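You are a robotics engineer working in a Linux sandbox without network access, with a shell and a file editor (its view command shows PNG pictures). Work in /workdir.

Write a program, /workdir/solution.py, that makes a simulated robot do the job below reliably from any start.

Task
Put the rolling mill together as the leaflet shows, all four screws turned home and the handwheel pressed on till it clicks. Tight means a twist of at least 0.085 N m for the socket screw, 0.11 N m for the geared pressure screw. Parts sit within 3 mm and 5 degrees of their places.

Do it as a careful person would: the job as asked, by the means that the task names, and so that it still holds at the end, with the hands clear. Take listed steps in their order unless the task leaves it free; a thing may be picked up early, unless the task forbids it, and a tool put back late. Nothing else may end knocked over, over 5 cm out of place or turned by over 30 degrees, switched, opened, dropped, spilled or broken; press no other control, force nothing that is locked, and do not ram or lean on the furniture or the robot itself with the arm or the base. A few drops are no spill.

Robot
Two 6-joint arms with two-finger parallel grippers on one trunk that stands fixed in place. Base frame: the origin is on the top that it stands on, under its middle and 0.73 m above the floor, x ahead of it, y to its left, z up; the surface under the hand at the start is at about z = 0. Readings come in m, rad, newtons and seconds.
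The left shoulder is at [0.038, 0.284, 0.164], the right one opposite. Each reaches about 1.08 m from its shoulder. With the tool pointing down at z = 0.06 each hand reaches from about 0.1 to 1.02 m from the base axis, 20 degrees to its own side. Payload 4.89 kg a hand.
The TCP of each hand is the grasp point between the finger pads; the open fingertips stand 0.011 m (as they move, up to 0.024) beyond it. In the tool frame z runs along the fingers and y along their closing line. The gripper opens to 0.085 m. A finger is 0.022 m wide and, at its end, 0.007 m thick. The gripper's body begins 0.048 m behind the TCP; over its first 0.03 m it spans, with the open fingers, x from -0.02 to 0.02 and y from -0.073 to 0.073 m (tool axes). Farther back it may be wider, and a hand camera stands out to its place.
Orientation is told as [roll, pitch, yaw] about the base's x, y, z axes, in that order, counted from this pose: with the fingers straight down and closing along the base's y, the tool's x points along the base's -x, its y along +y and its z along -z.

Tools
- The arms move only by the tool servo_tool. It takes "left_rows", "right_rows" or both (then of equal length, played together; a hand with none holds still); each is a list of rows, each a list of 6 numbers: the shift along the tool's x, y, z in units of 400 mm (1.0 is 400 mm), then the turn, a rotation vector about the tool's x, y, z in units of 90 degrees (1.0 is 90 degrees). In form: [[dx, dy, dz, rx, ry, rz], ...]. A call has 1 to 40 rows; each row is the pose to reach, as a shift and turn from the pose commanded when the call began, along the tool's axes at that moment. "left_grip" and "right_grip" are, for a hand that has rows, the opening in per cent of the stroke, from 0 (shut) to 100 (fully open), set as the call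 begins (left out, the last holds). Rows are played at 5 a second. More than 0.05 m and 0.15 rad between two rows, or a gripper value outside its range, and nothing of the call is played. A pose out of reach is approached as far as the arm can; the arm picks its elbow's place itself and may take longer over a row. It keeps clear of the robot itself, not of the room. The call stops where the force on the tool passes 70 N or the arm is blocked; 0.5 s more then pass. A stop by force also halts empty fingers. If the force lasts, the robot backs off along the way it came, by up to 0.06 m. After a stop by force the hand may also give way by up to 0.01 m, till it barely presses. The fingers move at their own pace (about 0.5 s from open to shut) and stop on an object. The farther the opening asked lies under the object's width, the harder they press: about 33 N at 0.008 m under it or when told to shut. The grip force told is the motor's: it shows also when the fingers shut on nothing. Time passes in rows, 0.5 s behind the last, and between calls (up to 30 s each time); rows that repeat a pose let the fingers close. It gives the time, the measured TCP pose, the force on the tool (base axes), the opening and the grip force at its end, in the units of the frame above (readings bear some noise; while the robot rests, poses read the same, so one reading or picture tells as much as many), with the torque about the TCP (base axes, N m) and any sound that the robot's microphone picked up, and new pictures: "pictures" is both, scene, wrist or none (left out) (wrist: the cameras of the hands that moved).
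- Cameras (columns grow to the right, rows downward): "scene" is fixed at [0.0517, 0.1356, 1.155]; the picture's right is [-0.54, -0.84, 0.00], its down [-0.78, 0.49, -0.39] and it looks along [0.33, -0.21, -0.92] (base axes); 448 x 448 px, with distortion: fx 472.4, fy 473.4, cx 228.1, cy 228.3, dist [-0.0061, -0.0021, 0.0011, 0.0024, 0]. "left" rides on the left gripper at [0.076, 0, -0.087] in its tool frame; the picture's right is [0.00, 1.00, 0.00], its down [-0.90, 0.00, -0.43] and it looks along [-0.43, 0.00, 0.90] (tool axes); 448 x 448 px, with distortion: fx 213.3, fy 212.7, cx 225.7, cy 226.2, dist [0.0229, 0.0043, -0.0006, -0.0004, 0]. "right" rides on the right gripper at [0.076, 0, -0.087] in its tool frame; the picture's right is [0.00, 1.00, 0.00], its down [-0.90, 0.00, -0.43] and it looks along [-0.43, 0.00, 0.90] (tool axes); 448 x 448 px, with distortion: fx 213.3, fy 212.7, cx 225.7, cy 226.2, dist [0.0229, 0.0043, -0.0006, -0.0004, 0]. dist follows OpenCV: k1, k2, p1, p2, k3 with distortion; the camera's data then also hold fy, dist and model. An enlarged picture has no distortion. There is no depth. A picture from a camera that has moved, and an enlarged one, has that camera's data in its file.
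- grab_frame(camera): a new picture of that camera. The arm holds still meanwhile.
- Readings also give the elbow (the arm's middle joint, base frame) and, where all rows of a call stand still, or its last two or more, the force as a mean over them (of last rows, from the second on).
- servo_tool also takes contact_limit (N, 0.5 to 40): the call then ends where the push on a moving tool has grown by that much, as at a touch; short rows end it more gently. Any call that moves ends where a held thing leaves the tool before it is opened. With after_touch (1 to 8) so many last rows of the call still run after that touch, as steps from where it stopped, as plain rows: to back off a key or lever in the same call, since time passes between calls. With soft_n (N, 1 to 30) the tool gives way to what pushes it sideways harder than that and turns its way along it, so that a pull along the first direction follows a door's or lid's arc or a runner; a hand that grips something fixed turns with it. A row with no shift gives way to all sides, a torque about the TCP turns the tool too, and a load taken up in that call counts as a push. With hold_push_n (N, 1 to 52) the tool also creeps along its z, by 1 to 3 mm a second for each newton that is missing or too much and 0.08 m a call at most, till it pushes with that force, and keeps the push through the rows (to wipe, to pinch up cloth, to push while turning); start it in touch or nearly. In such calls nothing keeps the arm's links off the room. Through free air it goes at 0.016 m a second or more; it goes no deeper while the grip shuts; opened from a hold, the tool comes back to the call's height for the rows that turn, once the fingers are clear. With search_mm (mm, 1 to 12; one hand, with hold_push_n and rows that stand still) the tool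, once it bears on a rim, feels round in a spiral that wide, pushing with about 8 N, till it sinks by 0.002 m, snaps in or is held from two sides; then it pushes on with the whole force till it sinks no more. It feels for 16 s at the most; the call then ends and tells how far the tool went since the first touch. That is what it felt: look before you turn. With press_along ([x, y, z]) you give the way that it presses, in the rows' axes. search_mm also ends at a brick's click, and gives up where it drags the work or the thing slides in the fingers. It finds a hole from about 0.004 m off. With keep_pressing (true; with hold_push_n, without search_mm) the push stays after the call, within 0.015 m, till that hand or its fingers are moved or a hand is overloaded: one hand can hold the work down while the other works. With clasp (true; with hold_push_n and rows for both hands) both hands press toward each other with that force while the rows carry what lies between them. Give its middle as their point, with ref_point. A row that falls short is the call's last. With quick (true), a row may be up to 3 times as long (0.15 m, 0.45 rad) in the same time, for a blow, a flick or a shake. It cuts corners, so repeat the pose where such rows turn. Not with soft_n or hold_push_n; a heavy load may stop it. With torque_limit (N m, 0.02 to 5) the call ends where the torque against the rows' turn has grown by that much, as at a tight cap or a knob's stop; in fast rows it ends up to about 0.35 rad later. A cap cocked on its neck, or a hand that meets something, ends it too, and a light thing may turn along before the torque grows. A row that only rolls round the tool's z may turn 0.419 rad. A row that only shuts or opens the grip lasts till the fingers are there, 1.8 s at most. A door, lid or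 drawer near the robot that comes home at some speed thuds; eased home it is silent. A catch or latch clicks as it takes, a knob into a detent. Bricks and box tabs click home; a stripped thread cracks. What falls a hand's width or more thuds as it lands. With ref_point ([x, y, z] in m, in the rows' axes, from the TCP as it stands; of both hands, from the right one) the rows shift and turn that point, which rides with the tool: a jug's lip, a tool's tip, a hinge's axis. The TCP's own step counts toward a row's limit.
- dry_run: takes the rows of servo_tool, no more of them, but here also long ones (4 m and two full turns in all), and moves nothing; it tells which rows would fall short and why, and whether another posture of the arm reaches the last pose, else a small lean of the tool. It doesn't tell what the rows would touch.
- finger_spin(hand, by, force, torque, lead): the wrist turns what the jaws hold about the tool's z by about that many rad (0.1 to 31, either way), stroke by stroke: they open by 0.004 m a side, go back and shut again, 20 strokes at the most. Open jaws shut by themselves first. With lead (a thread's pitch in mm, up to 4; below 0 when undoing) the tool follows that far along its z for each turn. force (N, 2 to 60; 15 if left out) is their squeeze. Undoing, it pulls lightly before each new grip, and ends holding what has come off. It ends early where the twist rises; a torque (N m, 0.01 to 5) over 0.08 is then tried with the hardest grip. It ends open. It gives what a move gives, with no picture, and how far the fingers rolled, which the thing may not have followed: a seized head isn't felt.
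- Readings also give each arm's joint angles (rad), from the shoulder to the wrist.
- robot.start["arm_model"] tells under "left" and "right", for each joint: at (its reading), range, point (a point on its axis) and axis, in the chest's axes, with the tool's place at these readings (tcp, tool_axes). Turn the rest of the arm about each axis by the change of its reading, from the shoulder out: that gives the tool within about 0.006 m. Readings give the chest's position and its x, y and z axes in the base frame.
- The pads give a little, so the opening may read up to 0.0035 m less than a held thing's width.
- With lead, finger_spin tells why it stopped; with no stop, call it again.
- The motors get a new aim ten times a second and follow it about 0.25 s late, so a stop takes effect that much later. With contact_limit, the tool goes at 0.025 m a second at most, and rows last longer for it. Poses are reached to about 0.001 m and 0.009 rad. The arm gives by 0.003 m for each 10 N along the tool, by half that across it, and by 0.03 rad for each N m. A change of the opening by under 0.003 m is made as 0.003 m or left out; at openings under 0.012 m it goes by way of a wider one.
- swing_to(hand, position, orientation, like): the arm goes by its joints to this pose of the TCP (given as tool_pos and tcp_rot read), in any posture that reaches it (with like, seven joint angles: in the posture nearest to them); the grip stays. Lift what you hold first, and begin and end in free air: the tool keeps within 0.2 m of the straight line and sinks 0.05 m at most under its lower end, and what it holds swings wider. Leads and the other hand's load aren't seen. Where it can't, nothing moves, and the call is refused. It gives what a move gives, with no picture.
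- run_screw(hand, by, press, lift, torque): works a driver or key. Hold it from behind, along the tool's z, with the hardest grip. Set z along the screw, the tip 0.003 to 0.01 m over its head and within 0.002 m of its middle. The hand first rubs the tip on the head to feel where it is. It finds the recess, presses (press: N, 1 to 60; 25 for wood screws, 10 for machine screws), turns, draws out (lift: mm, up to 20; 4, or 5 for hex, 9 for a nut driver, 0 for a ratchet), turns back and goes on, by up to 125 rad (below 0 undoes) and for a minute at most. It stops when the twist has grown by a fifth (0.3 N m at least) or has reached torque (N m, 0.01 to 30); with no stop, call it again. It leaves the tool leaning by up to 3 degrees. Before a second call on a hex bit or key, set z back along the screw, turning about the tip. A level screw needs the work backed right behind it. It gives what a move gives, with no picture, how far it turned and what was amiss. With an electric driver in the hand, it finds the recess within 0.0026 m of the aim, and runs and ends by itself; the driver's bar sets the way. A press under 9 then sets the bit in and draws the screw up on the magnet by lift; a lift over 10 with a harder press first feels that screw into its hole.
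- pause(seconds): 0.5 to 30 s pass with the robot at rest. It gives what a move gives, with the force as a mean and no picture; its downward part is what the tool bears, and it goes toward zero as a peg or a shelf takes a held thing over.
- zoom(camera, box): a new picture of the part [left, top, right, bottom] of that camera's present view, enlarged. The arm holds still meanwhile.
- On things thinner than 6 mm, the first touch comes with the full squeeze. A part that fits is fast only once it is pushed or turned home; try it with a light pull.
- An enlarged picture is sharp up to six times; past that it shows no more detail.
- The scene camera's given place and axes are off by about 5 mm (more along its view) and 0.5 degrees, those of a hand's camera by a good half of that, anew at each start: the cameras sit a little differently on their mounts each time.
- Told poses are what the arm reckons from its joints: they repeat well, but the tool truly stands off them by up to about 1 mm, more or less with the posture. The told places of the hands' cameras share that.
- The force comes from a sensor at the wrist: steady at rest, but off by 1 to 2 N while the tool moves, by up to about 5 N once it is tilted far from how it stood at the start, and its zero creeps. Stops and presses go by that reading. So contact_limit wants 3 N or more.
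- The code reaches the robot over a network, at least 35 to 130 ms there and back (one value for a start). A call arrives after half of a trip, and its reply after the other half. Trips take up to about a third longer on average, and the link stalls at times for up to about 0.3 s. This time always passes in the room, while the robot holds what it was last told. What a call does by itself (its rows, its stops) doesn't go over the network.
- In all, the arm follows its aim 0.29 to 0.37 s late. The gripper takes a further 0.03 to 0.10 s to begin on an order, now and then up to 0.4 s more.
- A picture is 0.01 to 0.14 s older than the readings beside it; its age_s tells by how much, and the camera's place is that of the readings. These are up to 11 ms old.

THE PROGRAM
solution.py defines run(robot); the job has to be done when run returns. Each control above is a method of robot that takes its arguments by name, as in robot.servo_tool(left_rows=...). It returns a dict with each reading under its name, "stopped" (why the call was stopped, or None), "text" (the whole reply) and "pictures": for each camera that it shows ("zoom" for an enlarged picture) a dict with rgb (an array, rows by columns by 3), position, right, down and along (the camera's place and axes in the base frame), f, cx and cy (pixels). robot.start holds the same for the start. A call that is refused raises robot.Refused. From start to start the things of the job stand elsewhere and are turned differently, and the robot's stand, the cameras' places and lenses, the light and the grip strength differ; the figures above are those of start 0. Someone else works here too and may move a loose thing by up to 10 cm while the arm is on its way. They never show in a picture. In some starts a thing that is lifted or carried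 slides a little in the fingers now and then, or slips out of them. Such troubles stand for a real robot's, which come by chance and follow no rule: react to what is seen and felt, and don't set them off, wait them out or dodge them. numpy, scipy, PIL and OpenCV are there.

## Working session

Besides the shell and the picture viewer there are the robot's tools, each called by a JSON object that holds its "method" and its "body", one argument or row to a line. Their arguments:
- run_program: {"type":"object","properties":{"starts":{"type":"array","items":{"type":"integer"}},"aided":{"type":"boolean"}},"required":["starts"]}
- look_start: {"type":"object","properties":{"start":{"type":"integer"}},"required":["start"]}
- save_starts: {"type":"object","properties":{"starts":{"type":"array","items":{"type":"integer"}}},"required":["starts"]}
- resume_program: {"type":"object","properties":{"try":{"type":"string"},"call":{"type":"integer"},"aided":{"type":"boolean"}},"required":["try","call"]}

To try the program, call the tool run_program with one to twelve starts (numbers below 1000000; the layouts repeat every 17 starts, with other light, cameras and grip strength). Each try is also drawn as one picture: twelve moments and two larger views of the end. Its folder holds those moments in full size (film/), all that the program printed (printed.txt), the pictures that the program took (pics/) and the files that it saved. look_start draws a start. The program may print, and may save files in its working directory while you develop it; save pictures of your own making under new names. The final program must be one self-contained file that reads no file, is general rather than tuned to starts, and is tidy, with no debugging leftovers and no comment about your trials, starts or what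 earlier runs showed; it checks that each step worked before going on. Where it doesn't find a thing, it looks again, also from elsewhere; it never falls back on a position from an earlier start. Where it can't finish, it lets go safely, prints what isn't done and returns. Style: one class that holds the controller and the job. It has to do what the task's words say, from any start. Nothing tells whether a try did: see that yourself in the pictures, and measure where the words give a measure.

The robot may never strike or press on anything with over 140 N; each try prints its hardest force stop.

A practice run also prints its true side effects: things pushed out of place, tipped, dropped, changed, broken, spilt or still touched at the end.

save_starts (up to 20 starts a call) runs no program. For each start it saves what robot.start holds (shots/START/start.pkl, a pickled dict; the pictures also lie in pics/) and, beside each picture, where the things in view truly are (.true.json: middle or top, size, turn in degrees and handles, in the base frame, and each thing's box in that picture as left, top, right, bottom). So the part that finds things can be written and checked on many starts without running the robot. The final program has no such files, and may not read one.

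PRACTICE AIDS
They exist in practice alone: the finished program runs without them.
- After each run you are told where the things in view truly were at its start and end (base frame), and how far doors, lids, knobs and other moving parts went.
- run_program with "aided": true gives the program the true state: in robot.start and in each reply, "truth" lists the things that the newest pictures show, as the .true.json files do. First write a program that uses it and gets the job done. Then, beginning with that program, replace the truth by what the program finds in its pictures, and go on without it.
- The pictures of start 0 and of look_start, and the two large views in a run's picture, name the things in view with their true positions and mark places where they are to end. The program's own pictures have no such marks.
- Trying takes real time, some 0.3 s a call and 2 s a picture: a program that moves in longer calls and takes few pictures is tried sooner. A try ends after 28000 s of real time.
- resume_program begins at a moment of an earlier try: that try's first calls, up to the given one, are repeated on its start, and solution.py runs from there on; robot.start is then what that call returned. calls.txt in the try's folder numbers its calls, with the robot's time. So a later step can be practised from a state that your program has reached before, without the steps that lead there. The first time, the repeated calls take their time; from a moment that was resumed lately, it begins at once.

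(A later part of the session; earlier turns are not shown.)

```bash
cd /workdir && ls && wc -l src/* && cat build.sh && cat foot/full.py
```

```text
build.sh
data
foot
lg.sh
pics
runs
shots
solution.py
src
start0
tools
v
   222 src/10_geom.py
   130 src/15_pictures.py
   150 src/20_arm.py
   274 src/30_parts.py
   225 src/35_finding.py
   122 src/40_posing.py
   182 src/50_control.py
    85 src/60_look.py
   101 src/62_close.py
   177 src/65_survey.py
   231 src/70_handle.py
   119 src/75_drive.py
   116 src/80_job.py
  2134 total
#!/bin/bash
# build.sh FOOTER  -> solution.py
cd /workdir; cat src/[0-9]*.py > solution.py; cat "$1" >> solution.py; python -c "
import importlib.util as u; s=u.spec_from_file_location('s','/workdir/solution.py'); m=u.module_from_spec(s); s.loader.exec_module(m)"


def run(robot):
    import sys, traceback, json
    sys.path.insert(0, '/workdir/tools')
    import dev
    cfg = json.load(open('/workdir/tools/cfg.json'))
    m = dev.attach(globals())(robot, cfg.get('ck'))
    k = 0
    try:
        if not cfg.get('ck'):
            m.survey(); m.next = 0; m.checkpoint('0')
        for k in range(m.next, cfg.get('last', 16)):
            m.log('STEP', k, LEAFLET_ORDER[k][0])
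            m.step(*LEAFLET_ORDER[k]); m.next = k + 1; m.checkpoint(str(k + 1))
        m.withdraw(); m.log('DONE'); print('done', getattr(m, 'troubles', 0))
    except Exception as e:
        traceback.print_exc(file=m.logf); print('failed', k, str(e)[:80])
```

```bash
cd /workdir && cat src/10_geom* src/15_pictures* src/20_arm*
```

```text
import collections
import contextlib
import functools
import itertools
from types import SimpleNamespace as Record

import cv2
import numpy as np
from scipy.spatial.distance import cdist
from scipy.spatial.transform import Rotation

MM = 0.001
PI = np.pi
inv = np.linalg.inv
norm = np.linalg.norm


# ---------------------------------------------------------------- poses

def shift(x=0.0, y=0.0, z=0.0):
    pose = np.eye(4)
    pose[:3, 3] = x, y, z
    return pose


def twist(six):
    """Pose from a shift and a rotation vector."""
    pose = shift(*six[:3])
    pose[:3, :3] = cv2.Rodrigues(np.array(six[3:], float))[0]
    return pose


def untwist(pose):
    return np.r_[pose[:3, 3], Rotation.from_matrix(pose[:3, :3]).as_rotvec()]


def turn(axis, angle):
    six = np.zeros(6)
    six[3 + "xyz".index(axis)] = angle
    return twist(six)


def apply(pose, points):
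    return np.asarray(points, float) @ pose[:3, :3].T + pose[:3, 3]


def apart(a, b):
    """One number for how far two poses differ; a radian counts as 0.1 m."""
    cosine = (np.trace(a[:3, :3].T @ b[:3, :3]) - 1) / 2
    return norm(a[:3, 3] - b[:3, 3]) + 0.1 * np.arccos(min(max(cosine, -1.0), 1.0))


def heading(pose):
    return np.arctan2(pose[1, 0], pose[0, 0])


def wrap(angle, period=2 * PI):
    return (angle + period / 2) % period - period / 2


DOWN = np.diag([-1.0, 1.0, -1.0, 1.0])


# ---------------------------------------------------------------- solids (sizes in mm)

def circle(radius, x=0.0, y=0.0, n=28):
    a = np.arange(n) * 2 * PI / n
    return np.c_[x + radius * np.cos(a), y + radius * np.sin(a)]


def cog(teeth, root, tip, root_width, tip_width):
    """Outline of a spur gear with one tooth on the x axis."""
    tooth = np.array([root - 0.5j * root_width, tip - 0.5j * tip_width,
                      tip + 0.5j * tip_width, root + 0.5j * root_width])
    points = np.concatenate([tooth * np.exp(2j * PI * k / teeth) for k in range(teeth)])
    return np.c_[points.real, points.imag]


def prism(outline, z0, z1, tone, pose=np.eye(4), holes=()):
    """A counter-clockwise outline drawn out along z."""
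    loops = [np.array(outline, float) * MM] + [np.array(h, float)[::-1] * MM for h in holes]
    return Record(loops=loops, z0=z0 * MM, z1=z1 * MM, tone=tone, pose=pose, back=inv(pose),
                  a=np.vstack(loops), b=np.vstack([np.roll(v, -1, 0) for v in loops]))


def box(x0, x1, y0, y1, z0, z1, tone, pose=np.eye(4), holes=()):
    x0, x1, y0, y1 = *sorted((x0, x1)), *sorted((y0, y1))
    return prism([(x0, y0), (x1, y0), (x1, y1), (x0, y1)], z0, z1, tone, pose, holes)


def rod(radius, z0, z1, tone, pose=np.eye(4), x=0.0, y=0.0, holes=()):
    return prism(circle(radius, x, y), z0, z1, tone, pose, holes)


def within(solid, xy):
    """Which of the points lie inside the solid's outline."""
    a, b = solid.a, solid.b
    x, y = xy[:, :1], xy[:, 1:2]
    straddles = (a[:, 1] > y) != (b[:, 1] > y)
    slope = (b[:, 0] - a[:, 0]) / (b[:, 1] - a[:, 1] + 1e-15)
    return (straddles & (x < a[:, 0] + (y - a[:, 1]) * slope)).sum(1) % 2 == 1


def hidden(solids, points, eye):
    """Which of the points have a solid between them and the eye."""
    blocked = np.zeros(len(points), bool)
    for solid in solids:
        p = apply(solid.back, points)
        ray = apply(solid.back, eye) - p
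        low = np.r_[solid.a.min(0), solid.z0]
        high = np.r_[solid.a.max(0), solid.z1]
        ta, tb = (low - p) / (ray + 1e-15), (high - p) / (ray + 1e-15)
        t0, t1 = np.minimum(ta, tb).max(1).clip(0), np.maximum(ta, tb).min(1).clip(None, 1)
        near = np.flatnonzero((t0 < t1) & ~blocked)
        if len(solid.a) > 4 and len(near):
            s = p[near, :2] + t0[near, None] * ray[near, :2]
            d = (t1 - t0)[near, None] * ray[near, :2]
            e = solid.b - solid.a
            wx, wy = solid.a[:, 0] - s[:, :1], solid.a[:, 1] - s[:, 1:]
            det = d[:, :1] * e[:, 1] - d[:, 1:] * e[:, 0] + 1e-18
            u, v = (wx * e[:, 1] - wy * e[:, 0]) / det, (wx * d[:, 1:] - wy * d[:, :1]) / det
            crosses = ((u >= 0) & (u <= 1) & (v >= 0) & (v <= 1)).any(1)
            near = near[crosses | within(solid, s + d / 2)]
        blocked[near] = True
    return blocked


def edges_of(solids):
    """Rows of start, end, the two faces' normals and whether the edge is sharp."""
    rows = []
    for solid in solids:
        for loop in solid.loops:
            n = len(loop)
            along = np.roll(loop, -1, 0) - loop
            side = np.c_[along[:, 1], -along[:, 0], np.zeros(n)] / norm(along, axis=1)[:, None]
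            before, up = np.roll(side, 1, 0), np.tile([0.0, 0.0, 1.0], (n, 1))
            low, high = np.c_[loop, np.full(n, solid.z0)], np.c_[loop, np.full(n, solid.z1)]
            for a, b, n1, n2 in ((high, np.roll(high, -1, 0), side, up), (low, np.roll(low, -1, 0), side, -up),
                                 (low, high, side, before)):
                axes = solid.pose[:3, :3].T
                rows.append(np.c_[apply(solid.pose, a), apply(solid.pose, b), n1 @ axes, n2 @ axes,
                                  (n1 * n2).sum(1) < 0.9])
    return np.vstack(rows)


def model(solids, spacing):
    """Solids with points spread along those of their edges that can show."""
    edges = edges_of(solids)
    length = norm(edges[:, 3:6] - edges[:, :3], axis=1)
    count = np.maximum(1, np.round(length / (spacing * MM))).astype(int)
    index = np.repeat(np.arange(len(edges)), count)
    part = np.concatenate([(np.arange(n) + 0.5) / n for n in count])
    e = edges[index]
    points = e[:, :3] + (e[:, 3:6] - e[:, :3]) * part[:, None]
    keep = np.ones(len(e), bool)
    for solid in solids:
        for out, back in ((e[:, 6:9], e[:, 9:12]), (e[:, 9:12], e[:, 6:9])):
            p = apply(solid.back, points + (out - back * 0.5 * e[:, 12:]) * 0.1 * MM)
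            covered = (p[:, 2] > solid.z0) & (p[:, 2] < solid.z1) & within(solid, p[:, :2])
            p = apply(solid.back, points + (out + back) * 0.1 * MM)
            buried = (p[:, 2] > solid.z0) & (p[:, 2] < solid.z1) & within(solid, p[:, :2])
            p = apply(solid.back, points + (out - back) * 0.1 * MM)
            flush = (p[:, 2] > solid.z0) & (p[:, 2] < solid.z1) & within(solid, p[:, :2])
            keep &= ~(buried | (covered & flush & (e[:, 12] > 0)))
    e, index = e[keep], index[keep]
    return Record(solids=solids, points=points[keep], along=(e[:, 3:6] - e[:, :3]) / length[index, None],
                  n1=e[:, 6:9], n2=e[:, 9:12], sharp=e[:, 12] > 0, index=index, part=part[keep],
                  size=np.minimum(length[index] / count[index] / (spacing * MM), 1.0))


# ---------------------------------------------------------------- distances

def body(solids, spacing):
    """Solids taken as boxes and cylinders, with points along their edges."""
    places, halves, rounds, points = [], [], [], []
    for solid in solids:
        low, high = np.r_[solid.a.min(0), solid.z0], np.r_[solid.a.max(0), solid.z1]
        half, place = (high - low) / 2, solid.pose @ shift(*(low + high) / 2)
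        radii = norm(solid.loops[0] - (low + high)[:2] / 2, axis=1)
        is_round = len(radii) > 8 and radii.min() > 0.8 * radii.max()
        ticks = [np.linspace(-h, h, int(np.ceil(2 * h / (spacing * MM))) + 1) for h in half]
        if is_round:
            ring = circle(half[0], n=max(3 * len(ticks[0]), 8))
            grid = np.c_[np.tile(ring, (len(ticks[2]), 1)), np.repeat(ticks[2], len(ring))]
        else:
            grid = np.vstack([list(itertools.product(*(t if k == axis else t[[0, -1]] for k, t in enumerate(ticks))))
                              for axis in range(3)])
        places.append(place)
        halves.append(half)
        rounds.append(is_round)
        points.append(apply(place, grid))
    return Record(places=np.array(places), halves=np.array(halves), rounds=np.array(rounds), points=np.vstack(points),
                  counts=np.array([len(p) for p in points]))


def gather(placed):
    """One body from pairs of a body and its pose."""
    return Record(places=np.vstack([pose @ b.places for b, pose in placed]),
                  points=np.vstack([apply(pose, b.points) for b, pose in placed]),
                  **{key: np.concatenate([getattr(b, key) for b, _ in placed]) for key in ("halves", "rounds", "counts")})


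def distances(bulk, points, which=slice(None)):
    """Signed distance of each point (columns) from each of the body's solids (rows)."""
    places, halves, rounds = bulk.places[which], bulk.halves[which], bulk.rounds[which]
    p = (points - places[:, None, :3, 3]) @ places[:, :3, :3]
    q = np.abs(p) - halves[:, None]
    q[rounds, :, 0] = np.hypot(p[rounds, :, 0], p[rounds, :, 1]) - halves[rounds, :1]
    q[rounds, :, 1] = -1.0
    return norm(q.clip(0), axis=2) + q.max(2).clip(None, 0)


def gap(a, b, enough):
    """The distance between two bodies, as far as it is under enough."""
    near = distances(b, a.places[:, :3, 3]) - norm(a.halves, axis=1) < enough
    if not near.any():
        return enough
    of_a, of_b = near.any(0), near.any(1)
    return min(enough, distances(b, a.points[np.repeat(of_a, a.counts)], of_b).min(),
               distances(a, b.points[np.repeat(of_b, b.counts)], of_a).min())


# ---------------------------------------------------------------- pictures

def picture(raw):
    told = shift(*raw["position"])
    axes = np.column_stack([raw["right"], raw["down"], raw["along"]])
    told[:3, :3] = Rotation.from_matrix(axes).as_matrix()
    rgb = np.ascontiguousarray(raw["rgb"])
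    tones = cv2.GaussianBlur(np.log(rgb.astype(np.float32) + 25.0), (0, 0), 0.7)
    return Record(rgb=rgb, tones=tones, told=told, pose=told, f=raw["f"], centre=np.array([raw["cx"], raw["cy"]]),
                  covers=[], free=None)


def project(pic, points, pose=None):
    p = apply(inv(pic.pose if pose is None else pose), points)
    return pic.centre + pic.f * p[..., :2] / np.maximum(p[..., 2:], 1e-3)


def sample(image, xy):
    flat = xy.reshape(-1, xy.shape[-2] if xy.ndim > 2 else 1, 2).astype(np.float32)
    values = cv2.remap(image, flat[..., 0], flat[..., 1], cv2.INTER_LINEAR, borderMode=cv2.BORDER_REPLICATE)
    return values.reshape(xy.shape[:-1] + image.shape[2:])


def showing(shape, pose, pic):
    """Indices of the model's edge points that the picture shows."""
    eye = apply(inv(pose), pic.pose[:3, 3])
    ray = eye - shape.points
    f1, f2 = (ray * shape.n1).sum(1) > 0, (ray * shape.n2).sum(1) > 0
    world = apply(pose, shape.points)
    xy = project(pic, world)
    inside = (xy > 3).all(1) & (xy < np.array(pic.rgb.shape[1::-1]) - 4).all(1) & (world[:, 2] > -3 * MM)
    seen = np.flatnonzero(np.where(shape.sharp, f1 | f2, f1 != f2) & inside)
    if pic.free is not None:
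        seen = seen[pic.free[xy[seen, 1].astype(int), xy[seen, 0].astype(int)]]
    lifted = shape.points[seen] + (shape.n1 + shape.n2)[seen] * 0.06 * MM
    keep = ~hidden(shape.solids, lifted, eye)
    for solids, place in pic.covers:
        keep &= ~hidden(solids, apply(inv(place) @ pose, lifted), apply(inv(place), pic.pose[:3, 3]))
    return seen[keep]


def edge_marks(shape, pose, pic, reach):
    """For each edge point in view, the picture's strongest edges across it, up to reach pixels off."""
    seen = showing(shape, pose, pic)
    if len(seen) < 4:
        return None
    world = apply(pose, shape.points[seen])
    xy = project(pic, world)
    along = project(pic, world + shape.along[seen] @ pose[:3, :3].T * MM) - xy
    length = norm(along, axis=1) + 1e-9
    along /= length[:, None]
    normal = along[:, ::-1] * [1, -1]
    steps = np.arange(-reach - 2, reach + 3)
    line = xy[:, None] + normal[:, None] * steps[:, None]
    ahead, mid, behind = (sample(pic.tones, line + along[:, None] * k) for k in (1.5, 0.0, -1.5))
    profile = (ahead + mid + behind) / 3
    across = norm(profile[:, 2:] - profile[:, :-2], axis=2) / 2
    strength = (across - norm(ahead - behind, axis=2)[:, 1:-1] / 3).clip(0)
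    left, here, right = across[:, :-2], across[:, 1:-1], across[:, 2:]
    peaks = np.where((here >= left) & (here > right), strength[:, 1:-1], 0)
    offset = steps[2:-2] + ((left - right) / (2 * np.minimum(left - 2 * here + right, -1e-6))).clip(-0.5, 0.5)
    best = np.argsort(-peaks, axis=1)[:, :4]
    peaks, offset = np.take_along_axis(peaks, best, 1), np.take_along_axis(offset, best, 1)
    return Record(pic=pic, seen=seen, xy=xy, normal=normal, offset=offset,
                  strength=peaks ** 2 / (peaks ** 2 + 0.04 ** 2) * (0.6 + 0.4 * np.tanh(peaks / 0.2)),
                  weight=shape.size[seen] * np.minimum(length / np.percentile(length, 75), 1.0))


def pull(marks, xy, spread):
    """How far each point is to move across its edge, and how much that counts."""
    gap = marks.offset - ((xy - marks.xy) * marks.normal).sum(1)[:, None]
    match = marks.strength * np.exp(-0.5 * (gap / spread) ** 2)
    total = match.sum(1)
    return (match * gap).sum(1) / (total + 1e-9), marks.weight * total / (total + 0.15)


def solve(marks, pixels, sigma, spreads, start=None):
    """Unknowns, known beforehand to within sigma, that lay pixels(unknowns) on the marked edges."""
    x = np.zeros(len(sigma)) if start is None else start.copy()
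    here = pixels(x)
    slopes = [np.empty((len(m.xy), len(x))) for m in marks]
    for k, step in enumerate(np.eye(len(x)) * 1e-5):
        for slope, m, a, b in zip(slopes, marks, here, pixels(x + step)):
            slope[:, k] = ((b - a) * m.normal).sum(1) / 1e-5
    slope = np.vstack(slopes)
    for spread in spreads:
        gap, weight = map(np.concatenate, zip(*(pull(m, xy, spread) for m, xy in zip(marks, pixels(x)))))
        weight = weight / (8 * max(spread, 1.0) ** 2)
        x += np.linalg.solve(slope.T @ (slope * weight[:, None]) + np.diag(sigma ** -2.0),
                             slope.T @ (gap * weight) - x * sigma ** -2.0)
    return x


def borne_out(shape, pose, pics):
    """How much of the model's edges the pictures bear out, and how much of them is in view."""
    got = total = 0.0
    for marks in filter(None, (edge_marks(shape, pose, pic, 3) for pic in pics)):
        got += marks.weight @ (marks.strength * np.exp(-0.5 * (marks.offset / 1.3) ** 2)).max(1)
        total += marks.weight.sum()
    return got, total


def agreement(shape, pose, pics):
    got, total = borne_out(shape, pose, pics)
    return got / (total + 10.0)


def fit(shape, pose, pics, sigma, reaches=(12, 6, 3), axes=np.eye(3)):
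    """Pose that lays the model on the pictures; sigma bounds its shift and turn along the given axes."""
    sigma = np.array(sigma, float)
    free = sigma > 0
    pivot = shift(*apply(pose, shape.points.mean(0)))
    pivot[:3, :3] = axes
    rest = inv(pivot) @ pose

    def posed(x):
        six = np.zeros(6)
        six[free] = x
        return pivot @ twist(six) @ rest

    x = np.zeros(free.sum())
    for reach in reaches:
        marks = list(filter(None, (edge_marks(shape, posed(x), pic, reach) for pic in pics)))
        if not marks:
            break
        x = solve(marks, lambda v: [project(m.pic, apply(posed(v), shape.points[m.seen])) for m in marks],
                  sigma[free], np.geomspace(reach / 1.7, max(reach / 4, 0.9), 6), x)
    return posed(x)


# ---------------------------------------------------------------- the arms

HANDS = ("left", "right")
MIRROR = {"left": np.eye(4), "right": np.diag([1.0, -1.0, 1.0, 1.0])}
SHOULDER = np.array([0.06, 0.42, 0.164])
UPPER_ARM, FOREARM, WRIST_OFFSET, WRIST, HAND = 0.425, 0.392, 0.134, 0.1, 0.242
JOINT_LOW = np.array([-2.967, -1.658, 0.035, -1.152, -2.967, -3.054])
JOINT_HIGH = np.array([2.967, 1.955, 2.862, 4.765, 2.967, 3.054])
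ARM_RADIUS = 0.047
ROW_UNITS = np.array([0.4] * 3 + [PI / 2] * 3)
RESOLUTION = np.array([0.0006] * 3 + [0.005] * 3)
CAMERA = np.array([0.076, 0.0, -0.087])
UP = np.array([0.0, 0.0, 1.0])


def cross(a, b):
    return np.array([a[1] * b[2] - a[2] * b[1], a[2] * b[0] - a[0] * b[2], a[0] * b[1] - a[1] * b[0]])


def joints(hand, tool, margin=0.0):
    """Joint angles for a tool pose with the elbow up, or None where there are none."""
    tool = MIRROR[hand] @ tool @ MIRROR[hand]
    x, z = tool[:3, 0], tool[:3, 2]
    wrist = tool[:3, 3] - HAND * z - SHOULDER
    radius = np.hypot(wrist[0], wrist[1])
    if radius < WRIST_OFFSET + 0.03:
        return None
    pan = -np.arctan2(wrist[1], wrist[0]) - np.arcsin(WRIST_OFFSET / radius)
    out, side = np.array([np.cos(pan), -np.sin(pan), 0.0]), np.array([np.sin(pan), np.cos(pan), 0.0])
    link = cross(z, side)
    if norm(link) < 0.25:
        return None
    link /= norm(link)
    far, high = (wrist - WRIST * link) @ out, wrist[2] - WRIST * link[2]
    bend = (far ** 2 + high ** 2 - UPPER_ARM ** 2 - FOREARM ** 2) / (2 * UPPER_ARM * FOREARM)
    if abs(bend) > 1:
        return None
    elbow = np.arccos(bend)
    lift = np.arctan2(far, high) - np.arctan2(FOREARM * np.sin(elbow), UPPER_ARM + FOREARM * bend)
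    pitch = (lift + elbow + PI / 2 - np.arctan2(link @ out, link[2]) - JOINT_LOW[3]) % (2 * PI) + JOINT_LOW[3]
    q = np.array([pan, lift, elbow, pitch, np.arccos(-z @ side), np.arctan2(cross(link, x) @ z, -link @ x)])
    slack = margin * np.array([1, 1, 2, 1, 1, 1])
    return q if (q > JOINT_LOW + slack).all() and (q < JOINT_HIGH - margin).all() else None


def posture(hand, q):
    """The tool's pose at these joint angles, and points down the middle of the forearm and wrist."""
    out, side = np.array([np.cos(q[0]), -np.sin(q[0]), 0.0]), np.array([np.sin(q[0]), np.cos(q[0]), 0.0])
    upper, fore, link = (np.sin(a) * out + np.cos(a) * UP for a in (q[1], q[1] + q[2], q[1] + q[2] - q[3] + PI / 2))
    z = np.sin(q[4]) * cross(side, link) - np.cos(q[4]) * side
    x = np.sin(q[5]) * cross(z, link) - np.cos(q[5]) * link
    elbow = SHOULDER + UPPER_ARM * upper
    first = elbow + FOREARM * fore
    second = first - WRIST_OFFSET * side
    third = second + WRIST * link
    tool = shift(*third + HAND * z)
    tool[:3, :3] = np.column_stack([x, cross(z, x), z])
    spine = np.vstack([np.linspace(elbow, first, 13), np.linspace(first + 0.02 * side, second, 6),
                       np.linspace(second - 0.02 * link, third, 5), np.linspace(third - 0.02 * z, third + 0.1 * z, 5)])
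    return MIRROR[hand] @ tool @ MIRROR[hand], apply(MIRROR[hand], spine)


def limbs(hand, q):
    """Balls that fill the whole arm and its hand."""
    tool, spine = posture(hand, q)
    shoulder, inward = apply(MIRROR[hand], [SHOULDER, -0.138 * np.array([np.sin(q[0]), np.cos(q[0]), 0.0])])
    upper = np.vstack([np.linspace(shoulder, shoulder + 1.15 * inward, 4), np.linspace(shoulder, spine[0], 11) + inward,
                       np.linspace(spine[0] + 1.1 * inward, spine[0], 4)])
    palm = apply(tool, [(0, 0, -0.1), (0, 0.035, -0.05), (0, -0.035, -0.05), (0.06, 0, -0.1), (0, 0, -0.02)])
    return Record(spine=spine, centres=np.vstack([upper, spine, palm]),
                  radii=np.r_[np.full(len(upper), 0.06), np.full(len(spine) + len(palm), 0.045)])


def between(a, b):
    """The room between two sets of balls."""
    return (cdist(a.centres, b.centres) - a.radii[:, None] - b.radii).min()


def own_room(hand, balls, points):
    """How much nearer the wrist and these points of the gripper may come to their own arm."""
    off, foot = cdist(balls.centres, points).min(1), points[points[:, 2] < 0.12, :2] - (MIRROR[hand][:3, :3] @ SHOULDER)[:2]
    return min(off[:4].min() - 0.085, off[4:15].min() - 0.072, off[19:32].min() - 0.058,
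               cdist(balls.centres[:4], balls.spine[13:]).min() - 0.145, norm(foot, axis=1).min(initial=1.0) - 0.09)


def upper_arm(hand, tool):
    """The base, the shoulder and the upper arm, which may stand in the camera's way: pairs of solids and their pose."""
    q, side = joints(hand, tool), MIRROR[hand][1, 1]
    base = shift(*SHOULDER * [1, side, 1])
    placed = [([rod(76, -164, -145, "black"), rod(62, -145, 75, "black")], base)]
    if q is not None:
        link = [rod(62, 0, 215, "black", turn("x", side * PI / 2)), rod(56, 0, 480, "black", y=-side * 138)]
        placed.append((link, base @ turn("z", -side * q[0]) @ turn("y", q[1])))
    return placed


def fingertip(width):
    """How far the fingertips stand beyond the TCP at this opening (both in mm)."""
    return 24 - 13 * ((width / 2 - 4) / 38.5) ** 2


def jaws(width, grow=0.0):
    """The palm and the fingers at this opening."""
    half, tip = width / 2, fingertip(width)
    span = max(62, half + 31)
    extents = [(-20, 20, -span, span, -95, -48)]
    for s in (1, -1):
        extents += [(-11, 11, *sorted((s * half, s * (half + 7.5))), tip - 6, tip),
                    (-11, 11, *sorted((s * half, s * (half + 13.5))), tip - 38, tip - 6),
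                    (-19, 19, *sorted((s * half, s * (half + 30))), tip - 55, tip - 38),
                    (-20, 20, *sorted((s * 13, s * (half + 31))), -48, min(tip - 50, -30))]
    return [box(*np.add(e, [-grow, grow] * 3), "black") for e in extents]


@functools.cache
def gripper(width):
    """The whole hand with its camera, for telling distances."""
    return body(jaws(width) + [box(-30, 30, -40, 40, -100, -78, "black"), rod(40, -150, -95, "black"),
                               box(-59, -30, -18, 18, -120, -78, "black"), box(30, 62, -18, 18, -125, -98, "black"),
                               box(60, 100, -18, 18, -118, -79, "black")], 7)


def spaced(poses, metres, radians):
    """Evenly spread poses along a dense path, no further apart than given; the first is left out."""
    steps = np.array([untwist(inv(a) @ b) for a, b in zip(poses, poses[1:])])
    run = np.r_[0, np.cumsum(np.maximum(norm(steps[:, :3], axis=1) / metres, norm(steps[:, 3:], axis=1) / radians))]
    marks = np.interp(np.linspace(0, run[-1], int(run[-1]) + 2)[1:], run, np.arange(len(poses)))
    index = np.minimum(marks.astype(int), len(steps) - 1)
    return [poses[i] @ twist(steps[i] * (m - i)) for i, m in zip(index, marks)]


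def sweep(hand, start, goal):
    """The tool's path when all joints turn evenly, or None."""
    a, b = joints(hand, start), joints(hand, goal)
    if a is None or b is None:
        return None
    return [posture(hand, q)[0] for q in np.linspace(a, b, 3 + int(8 * np.abs(b - a).max()))]


def viewpoint(target, distance, yaw, tilt):
    """Tool pose whose camera sees the target, clear of the fingers, from that far and that much off the vertical."""
    tool = turn("z", yaw) @ turn("y", 0.1 - tilt) @ DOWN
    tool[:3, 3] = target - tool[:3, :3] @ (CAMERA + distance * np.array([-np.sin(0.1), 0.0, np.cos(0.1)]))
    return tool


def upright(x, y, z, yaw=0.0):
    return shift(x, y, z) @ turn("z", yaw) @ DOWN
```

```bash
cd /workdir && cat src/30_parts*
```

```text
# ---------------------------------------------------------------- the mill and what stands around it (mm)

X, Y, Z = np.eye(3)
SIDE_ON = turn("x", PI / 2)
ALONG_Y = turn("x", -PI / 2)


def at(x, y, z):
    return shift(x * MM, y * MM, z * MM)


def spins(axis, count):
    return [turn(axis, 2 * PI * k / count) for k in range(count)]


def grips(centre, across, toward, width, depths, leans, mounts=False, cost=0.0, asides=(0,)):
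    """Grasps that close along across, the fingertips a depth past centre, leaned (degrees) about the closing line."""
    found = []
    for lean, (rank, depth), aside, sign in itertools.product(leans, enumerate(depths), asides, (1, -1)):
        z = apply(twist([0, 0, 0, *across * np.radians(lean)]), toward)
        pose = at(*centre + z * (depth - fingertip(width)) + aside * cross(across, z))
        pose[:3, :3] = np.column_stack([cross(sign * across, z), sign * across, z])
        found.append(Record(pose=pose, width=width, mounts=mounts,
                            cost=cost + 0.4 * rank + abs(aside) / 10 + mounts * abs(lean) / 30))
    return found


def kind(name, solids, spacing=2.0, grasps=(), symmetries=(np.eye(4),), rests=(np.eye(4),), usual=1, axis=None, thread=None,
         proud=0.0, **more):
    bulk = body(solids, 6)
    low, high = bulk.points.min(0), bulk.points.max(0)
    rests = [shift(z=-apply(rest, np.vstack([edges_of(solids)[:, :3]]))[:, 2].min()) @ rest for rest in rests]
    grasps = sorted(grasps, key=lambda grasp: grasp.cost)
    largest = sorted(solids, key=lambda s: -np.ptp(s.a, axis=0).prod() * (s.z1 - s.z0))
    tones = list(dict.fromkeys(s.tone for s in largest if s.tone not in ("mixed", "air")))
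    main = largest[0].pose @ shift(*(largest[0].a.min(0) + largest[0].a.max(0)) / 2, (largest[0].z0 + largest[0].z1) / 2)
    pivot = shift(*main[:3, 3])
    flips = [pivot @ turn(axis, PI) @ inv(pivot) for axis in "xyz"]
    return Record(name=name, flips=flips, solids=solids, shape=model(solids, spacing), bulk=bulk, centre=(low + high) / 2,
                  radius=norm(bulk.points - (low + high) / 2, axis=1).max(), grasps=grasps, symmetries=symmetries,
                  rests=rests, usual=usual, axis=axis, thread=thread, proud=proud, tones=tones, **more)


ALL_ROUND = range(-180, 180, 15)
OFF_CENTRE = (0, -7, 7)
UPSIDE_DOWN = turn("y", PI)
ON_SIX_SIDES = [np.eye(4), turn("y", PI / 2), turn("x", PI / 2), UPSIDE_DOWN]


def slider(name, height, top, bottom, tone, hold, **more):
    """One of the flanged blocks that slide between the posts; its grooves run along y."""
    arc = circle(7.4, n=16)[:9]

    def outline(half):
        return [(-half, 0), *(arc[::-1] if bottom else []), (half, 0),
                (half, height), *(arc * [1, -1] + [0, height] if top else []), (-half, height)]

    solids = [prism(outline(13), -9.6, 9.6, tone, SIDE_ON), prism(outline(17), 9.6, 15.5, tone, SIDE_ON),
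              prism(outline(17), -15.5, -9.6, tone, SIDE_ON)]
    middle = Z * height / 2
    grasps = grips(Z * height, Y, -Z, 31, [hold], [0], True) + grips(middle, Y, -Z, 31, [4, 0, -4], ALL_ROUND)
    grasps += grips(middle + 10 * Y, X, -Z, 34, [4, 0, -4], ALL_ROUND, cost=1.0)
    flips = [np.eye(4)] + [at(0, 0, height) @ turn("x", PI)] * (top and bottom)
    return kind(name, solids, 1.5, grasps, [s @ f for s in spins("z", 2) for f in flips],
                ON_SIX_SIDES[:3 if top and bottom else 4], **more)


def roller(name, stub, **more):
    solids = [rod(18, -30, 30, "steel", ALONG_Y), rod(7, -66, 65, "steel", ALONG_Y),
              rod(19.5, 65, 77, "black", ALONG_Y)] + [rod(6, -87, -66, "steel", ALONG_Y)] * stub
    grasps = grips(0 * Z, X, -Z, 36, [10, 7], [0], True) + grips(0 * Z, X, -Z, 36, [7], [-45, -30, -15, 15, 30, 45])
    return kind(name, solids, 2.5, grasps, spins("y", 24), axis="y", **more)


def guard():
    solids = [prism([(27, -13), (27, 13), (-27, 13), (-27, -13), (-24.3, -13), (-24.3, 10.3), (24.3, 10.3),
                     (24.3, -13)], 0, 115.3, "red"), box(-27, 27, -13, 13, 115.3, 118, "red")]
    grasps = grips(118 * Z, X, -Z, 54, [22], [0], True) + grips(118 * Z, X, -Z, 54, [12], [0], True, 0.8)
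    for height in (104, 80, 14):
        grasps += grips(height * Z + 3 * Y, X, -Z, 54, [6, 2], ALL_ROUND, cost=abs(height - 100) / 60)
    for x, height in itertools.product((-20, 20), (109, 12)):
        grasps += grips(x * X + height * Z, Y, -Z, 26, [9], ALL_ROUND, cost=0.7)
    rests = [np.eye(4)] + [turn(axis, angle) for axis in "xy" for angle in (PI / 2, -PI / 2)] + [UPSIDE_DOWN]
    return kind("guard", solids, 3.0, grasps, rests=rests, entry=113, free=126, drop=0)


def bridge():
    solids = [box(-16, 16, -38, 38, 0, 12, "blue"), rod(8, 12, 24, "steel"), rod(4, 24, 40, "steel")]
    for y in (-47, 47):
        holes = [circle(3.4, -25, y, 16), circle(4.2, 0, y, 16), circle(3.4, 25, y, 16)]
        solids.append(box(-36, 36, y - 9, y + 9, 0, 12, "blue", holes=holes))
    grasps = grips(6 * Z, X, -Z, 32, [4, 2], [0], True) + grips(6 * Z, X, -Z, 32, [-1, -3], [-45, -30, -15, 15, 30, 45])
    grasps += grips(19 * Z, Y, -Z, 16, [5, 2], range(-60, 61, 15), cost=0.7)
    grasps += grips(19 * Z, X, -Z, 16, [5], [-30, 0, 30], cost=0.7)
    for x in (-27, 27):
        grasps += grips(x * X + 47 * Y + 6 * Z, Y, -Z, 18, [6, 3], ALL_ROUND, cost=1.5, asides=OFF_CENTRE)
    rests = [np.eye(4), turn("y", PI / 2), turn("y", np.radians(139)), turn("x", np.radians(152)), turn("x", PI / 2)]
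    return kind("bridge", solids, 2.0, grasps, spins("z", 2), rests, entry=9, free=9, drop=0)


def socket_screw():
    solids = [rod(3, 0, 20, "dark"), rod(5, 20, 26, "dark")]
    grasps = []
    for lean in (30, 45, 60, 75):
        slant = np.radians(lean)
        edge = np.array([np.cos(slant), 0, -np.sin(slant)])
        corner = 3.4 / (np.cos(slant) - 0.1 * np.sin(slant))
        grasps += grips(19.5 * Z + (11 - min(corner, 20)) * edge, Y, -Z, 10, [0], [lean], True)
    for along in (23, 16, 30):
        grasps += grips(along * Z, Y, -X, 10, [3, 1.5], [-6, 10, -22], cost=abs(along - 23) / 14)
    for aside, (swivel, slant) in itertools.product(range(-10, 11, 2), [(0, -0.4), (0, 0.25)]
                                                    + [(s, -0.1) for s in np.radians(range(-30, 31, 10))]):
        x, y, z = (turn("y", slant) @ turn("x", swivel))[:3, :3].T
        if abs(aside + 13 * y[2]) < 11.5 and abs(aside - 13 * y[2]) < 12:
            grasps += grips(13 * Z + aside * y, z, -x, 27, [2.5], [0], cost=1 + abs(aside) / 10 + abs(swivel))
    grasps += grips(12 * Z, Y, Z, 6, [1.5], [-45, 45], cost=2.0, asides=(-9, 9))
    return kind("socket screw", solids, 0.8, grasps, spins("z", 24), [turn("y", np.radians(-84.3)), UPSIDE_DOWN], 1, "z",
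                entry=20, free=20, drop=8, proud=5.2, thread=Record(pitch=1.0, width=10, tips=21.4, twist=0.095, beyond=0.3))


def geared_screw():
    solids = [rod(4, 0, 30, "steel"), prism(cog(20, 21.6, 24.6, 4, 2), 30, 40, "brass"), rod(8, 40, 42, "brass")]
    grasps = grips(35 * Z, Y, -Z, 45, [5], [0, -15, 15, -30, 30, -45, 45, -60, 60], True)
    grasps += grips(35 * Z, Y, -Z, 45, [3], range(-180, 180, 30), cost=1.0, asides=OFF_CENTRE)
    grasps += grips(17 * Z, Y, Z, 8, [4], [-75, -60, -45, 45, 60, 75], cost=0.5, asides=OFF_CENTRE)
    rests = [np.eye(4), turn("y", np.radians(57)), UPSIDE_DOWN]
    return kind("geared screw", solids, 1.5, grasps, spins("z", 24), rests, 2, "z",
                entry=17, free=17, drop=0, proud=8.0, thread=Record(pitch=1.25, width=45, tips=32, twist=0.16, beyond=0.0))


def tee():
    solids = [prism(cog(20, 21.6, 24.6, 4, 2), 0, 10, "steel", turn("z", 0.095)), rod(8.5, 10, 42, "steel"),
              rod(3.5, -35, 35, "steel", at(0, 0, 35) @ ALONG_Y)]
    grasps = grips(30 * Z, X, -Z, 17, [10], [0, -15, 15, -30, 30], True) + grips(30 * Z, X, -Z, 17, [6], [-45, 45, -60, 60])
    for angle in np.radians([-50, -25, 25, 50]):
        across = np.array([np.cos(angle), np.sin(angle), 0])
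        grasps += grips(5 * Z, across, -Z, 45, [3], [0], cost=1.0) + grips(5 * Z, across, -Z, 45, [-2], [-30, -15, 15, 30], cost=1.5)
    grasps += grips(5 * Z, Y, -Z, 45, [4, 2], ALL_ROUND, cost=1.0, asides=OFF_CENTRE)
    grasps += grips(35 * Z, Y, -Z, 70, [6], range(-75, 76, 15), cost=1.5, asides=OFF_CENTRE)
    rests = [np.eye(4), turn("y", np.radians(114)), UPSIDE_DOWN]
    return kind("tee", solids, 1.5, grasps, spins("z", 2), rests, entry=16, free=16, drop=0)


def wheel():
    solids = [prism(circle(47, n=48), -6, 6, "black", ALONG_Y, [circle(37, n=48)]),
              rod(12, -6, 14, "black", ALONG_Y, holes=[circle(6, n=16)])]
    grasps = grips(42 * Z, Y, -Z, 12, [10], [0, -30, 30, -45, 45, -60, 60, -75, 75], True)
    rests = [np.eye(4), SIDE_ON, ALONG_Y]
    return kind("wheel", solids, 2.5, grasps, spins("y", 24), rests, axis="y", entry=21, free=21, drop=4, proud=4.0)


def frame():
    solids = [box(-55, 55, -70, 100, 0, 10, "blue"), box(-30, 30, -38.3, 38.3, 10, 33, "blue"),
              box(-33.3, 33.3, 85, 90, 10, 14, "blue")]
    for s in (-1, 1):
        solids += [box(-35.7, 35.7, s * 38.3, s * 55.7, 10, 47.5, "blue"), box(s * 28.3, s * 33.3, 55.7, 85, 10, 14, "blue"),
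                   box(s * 13.7, s * 35.7, s * 38.3, s * 55.7, 47.5, 127, "blue"), rod(3, 127, 135, "steel", x=s * 25, y=s * 47),
                   box(-s * 13.7, -s * 35.7, s * 38.3, s * 55.7, 47.5, 127, "blue", holes=[circle(3, -s * 25, s * 47, 16)])]
    return kind("frame", solids, 2.5)


def bridged_frame():
    lifted = [Record(**vars(s) | dict(pose=at(0, 0, 127) @ s.pose, back=s.back @ at(0, 0, -127))) for s in bridge().solids]
    return kind("bridged frame", frame().solids + lifted, 2.0)


def roller_rest():
    solids = [box(-66, 66, -99, 91, 0, 6, "wood")]
    for y in (-47, 47):
        solids += [box(-55, 55, y - 5, y + 5, 6, 24, "wood")]
        solids += [box(x - 4, x + 4, y - 5, y + 5, 24, 32, "wood") for x in (-48, -24, 24, 48)]
    return kind("rest", solids, 4.0)


def board():
    solids = [box(-232, 54, -186, 77, 0, 6, "wood"), box(-105, -83, -75.5, 49.5, 6, 27, "wood"),
              box(-218, -192, -168.5, -82.5, 6, 18, "wood"), box(-208, -168, 37, 43, 6, 13, "wood"),
              box(-208, -168, -23, -17, 6, 13, "wood"), box(-17, 13, -156, -126, 6, 47, "wood"),
              box(-30, 30, -13, -7, 6, 24, "wood"), box(-30, 30, 7, 13, 6, 24, "wood"),
              box(-10, 6, -169, -113, 108, 124, "yellow"), rod(3, 47, 108, "mixed", x=-2, y=-141)]
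    return kind("board", solids, 5.0)


def leaflet():
    sheet = kind("leaflet", [box(0, 4, -211, 211, 0, 303, "mixed", turn("y", 0.51))], 10.0)
    sheet.bulk = body([box(0, 130, -211, 211, 0, 303, "mixed", turn("y", 0.51))], 10)
    return sheet


def clutter(length, breadth):
    """Room to keep clear of around a thing that has no part in the job."""
    return kind("clutter", [box(-length / 2, length / 2, -breadth / 2, breadth / 2, 0, 32, "mixed"),
                            box(-length / 4, length / 4, -breadth / 4, breadth / 4, 32, 105, "air")], 20.0)


KINDS = {k.name: k for k in (
    slider("bearing", 18, True, False, "bronze", 10, entry=79.5, free=89, drop=20),
    slider("saddle", 37, True, True, "white", 12, entry=61.5, free=71, drop=0),
    slider("block", 18, False, True, "black", 8, entry=24.5, free=34, drop=14),
    roller("long roller", True, entry=18, free=91, drop=0), roller("short roller", False, entry=18, free=54, drop=0),
    guard(), bridge(), socket_screw(), geared_screw(), tee(), wheel(),
    frame(), bridged_frame(), roller_rest(), board(), leaflet())}

LEAFLET_ORDER = [
    ("bearing", at(0, 47, 47.5)), ("bearing", at(0, -47, 47.5)), ("long roller", at(0, 0, 65.5)),
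    ("saddle", at(0, 47, 65.5)), ("saddle", at(0, -47, 65.5)), ("short roller", at(0, 0, 102.5)),
    ("block", at(0, 47, 102.5)), ("block", at(0, -47, 102.5)), ("guard", at(0, 71, 10)), ("bridge", at(0, 0, 127)),
    ("socket screw", at(-25, 47, 119)), ("socket screw", at(25, -47, 119)),
    ("geared screw", at(0, 47, 122)), ("geared screw", at(0, -47, 122)),
    ("tee", at(0, 0, 151)), ("wheel", at(0, -80, 65.5))]

NEEDED = collections.Counter(name for name, _ in LEAFLET_ORDER)

TRUNK = body([rod(55, 0, 100, "black"), box(-45, 45, -100, 100, 100, 170, "black"), rod(35, 170, 900, "black")]
             + [rod(radius, 0, top, "black", x=60, y=y) for y in (-420, 420) for radius, top in ((77, 20), (64, 245))], 20)


def middle(thing):
    return apply(thing.pose, thing.kind.centre)


def levelled(part_kind, pose):
    """A round part's pose, turned about its axis so that one of the other axes lies level."""
    up = pose[2, :3]
    if part_kind.axis is None or abs(up["xyz".index(part_kind.axis)]) > 0.999:
        return pose
    return pose @ (turn("z", np.arctan2(up[1], up[0])) if part_kind.axis == "z" else turn("y", np.arctan2(up[0], up[2])))


def phases(part_kind):
    """Turns that are worth trying when a gear's teeth are to be laid on a picture."""
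    steps = {"geared screw": (0, 1, 2), "tee": (0, -3, -2, -1, 1, 2, 3)}.get(part_kind.name, (0,))
    return [turn("z", k * PI / 30) for k in steps]


def settled(part_kind, pose, support):
    """The pose laid exactly in one of the thing's rests at this height, if it nearly is so; else None."""
    for rest, symmetry in itertools.product(part_kind.rests, part_kind.symmetries):
        now = levelled(part_kind, pose) @ symmetry
        lean = cross(now[:3, :3] @ rest[2, :3], Z)
        if norm(lean) < 0.03 + 1.2 * MM / part_kind.radius and now[2, :3] @ rest[2, :3] > 0:
            pivot = shift(*apply(pose, part_kind.centre))
            flat = pivot @ twist([0, 0, 0, *lean]) @ inv(pivot)
            height = (flat @ now)[2, 3] - rest[2, 3] - support
            if abs(height) < 3 * MM:
                return shift(z=-height) @ flat @ pose
    return None


@functools.cache
def stations(name):
    """A kind's rests with the grasps that the table leaves room for, sorted by the regrasps needed to mount it from there."""
    part_kind, found, level = KINDS[name], [], 0
    grasps = [grasp for grasp in part_kind.grasps if grasp.mounts or fits_round(part_kind, grasp)]
    waiting = []
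    for rest in part_kind.rests:
        leans = {}
        for (k, grasp), symmetry in itertools.product(enumerate(grasps), part_kind.symmetries):
            tool = rest @ symmetry @ grasp.pose
            if tool[2, 2] < min(-0.4, leans.get(k, 0)) and apply(tool, gripper(grasp.width).points)[:, 2].min() > MM:
                leans[k] = tool[2, 2]
        waiting.append((rest, leans))
    reached = {k for k, grasp in enumerate(grasps) if grasp.mounts}
    while near := [(rest, leans) for rest, leans in waiting if reached & set(leans)]:
        found += [Record(level=level, rest=rest, grasps=sorted(((grasps[k].cost + 3 * (1 + z), grasps[k]) for k, z in leans.items()),
                                                               key=lambda g: g[0])) for rest, leans in near]
        waiting = [(rest, leans) for rest, leans in waiting if not reached & set(leans)]
        reached, level = reached.union(*(leans for _, leans in near)), level + 1
    return found


def fits_round(part_kind, grasp):
    """Whether the open fingers and the palm keep clear of the thing itself."""
    return gap(gather([(gripper(min(grasp.width + 8, 85)), grasp.pose)]), part_kind.bulk, MM) > 0
```

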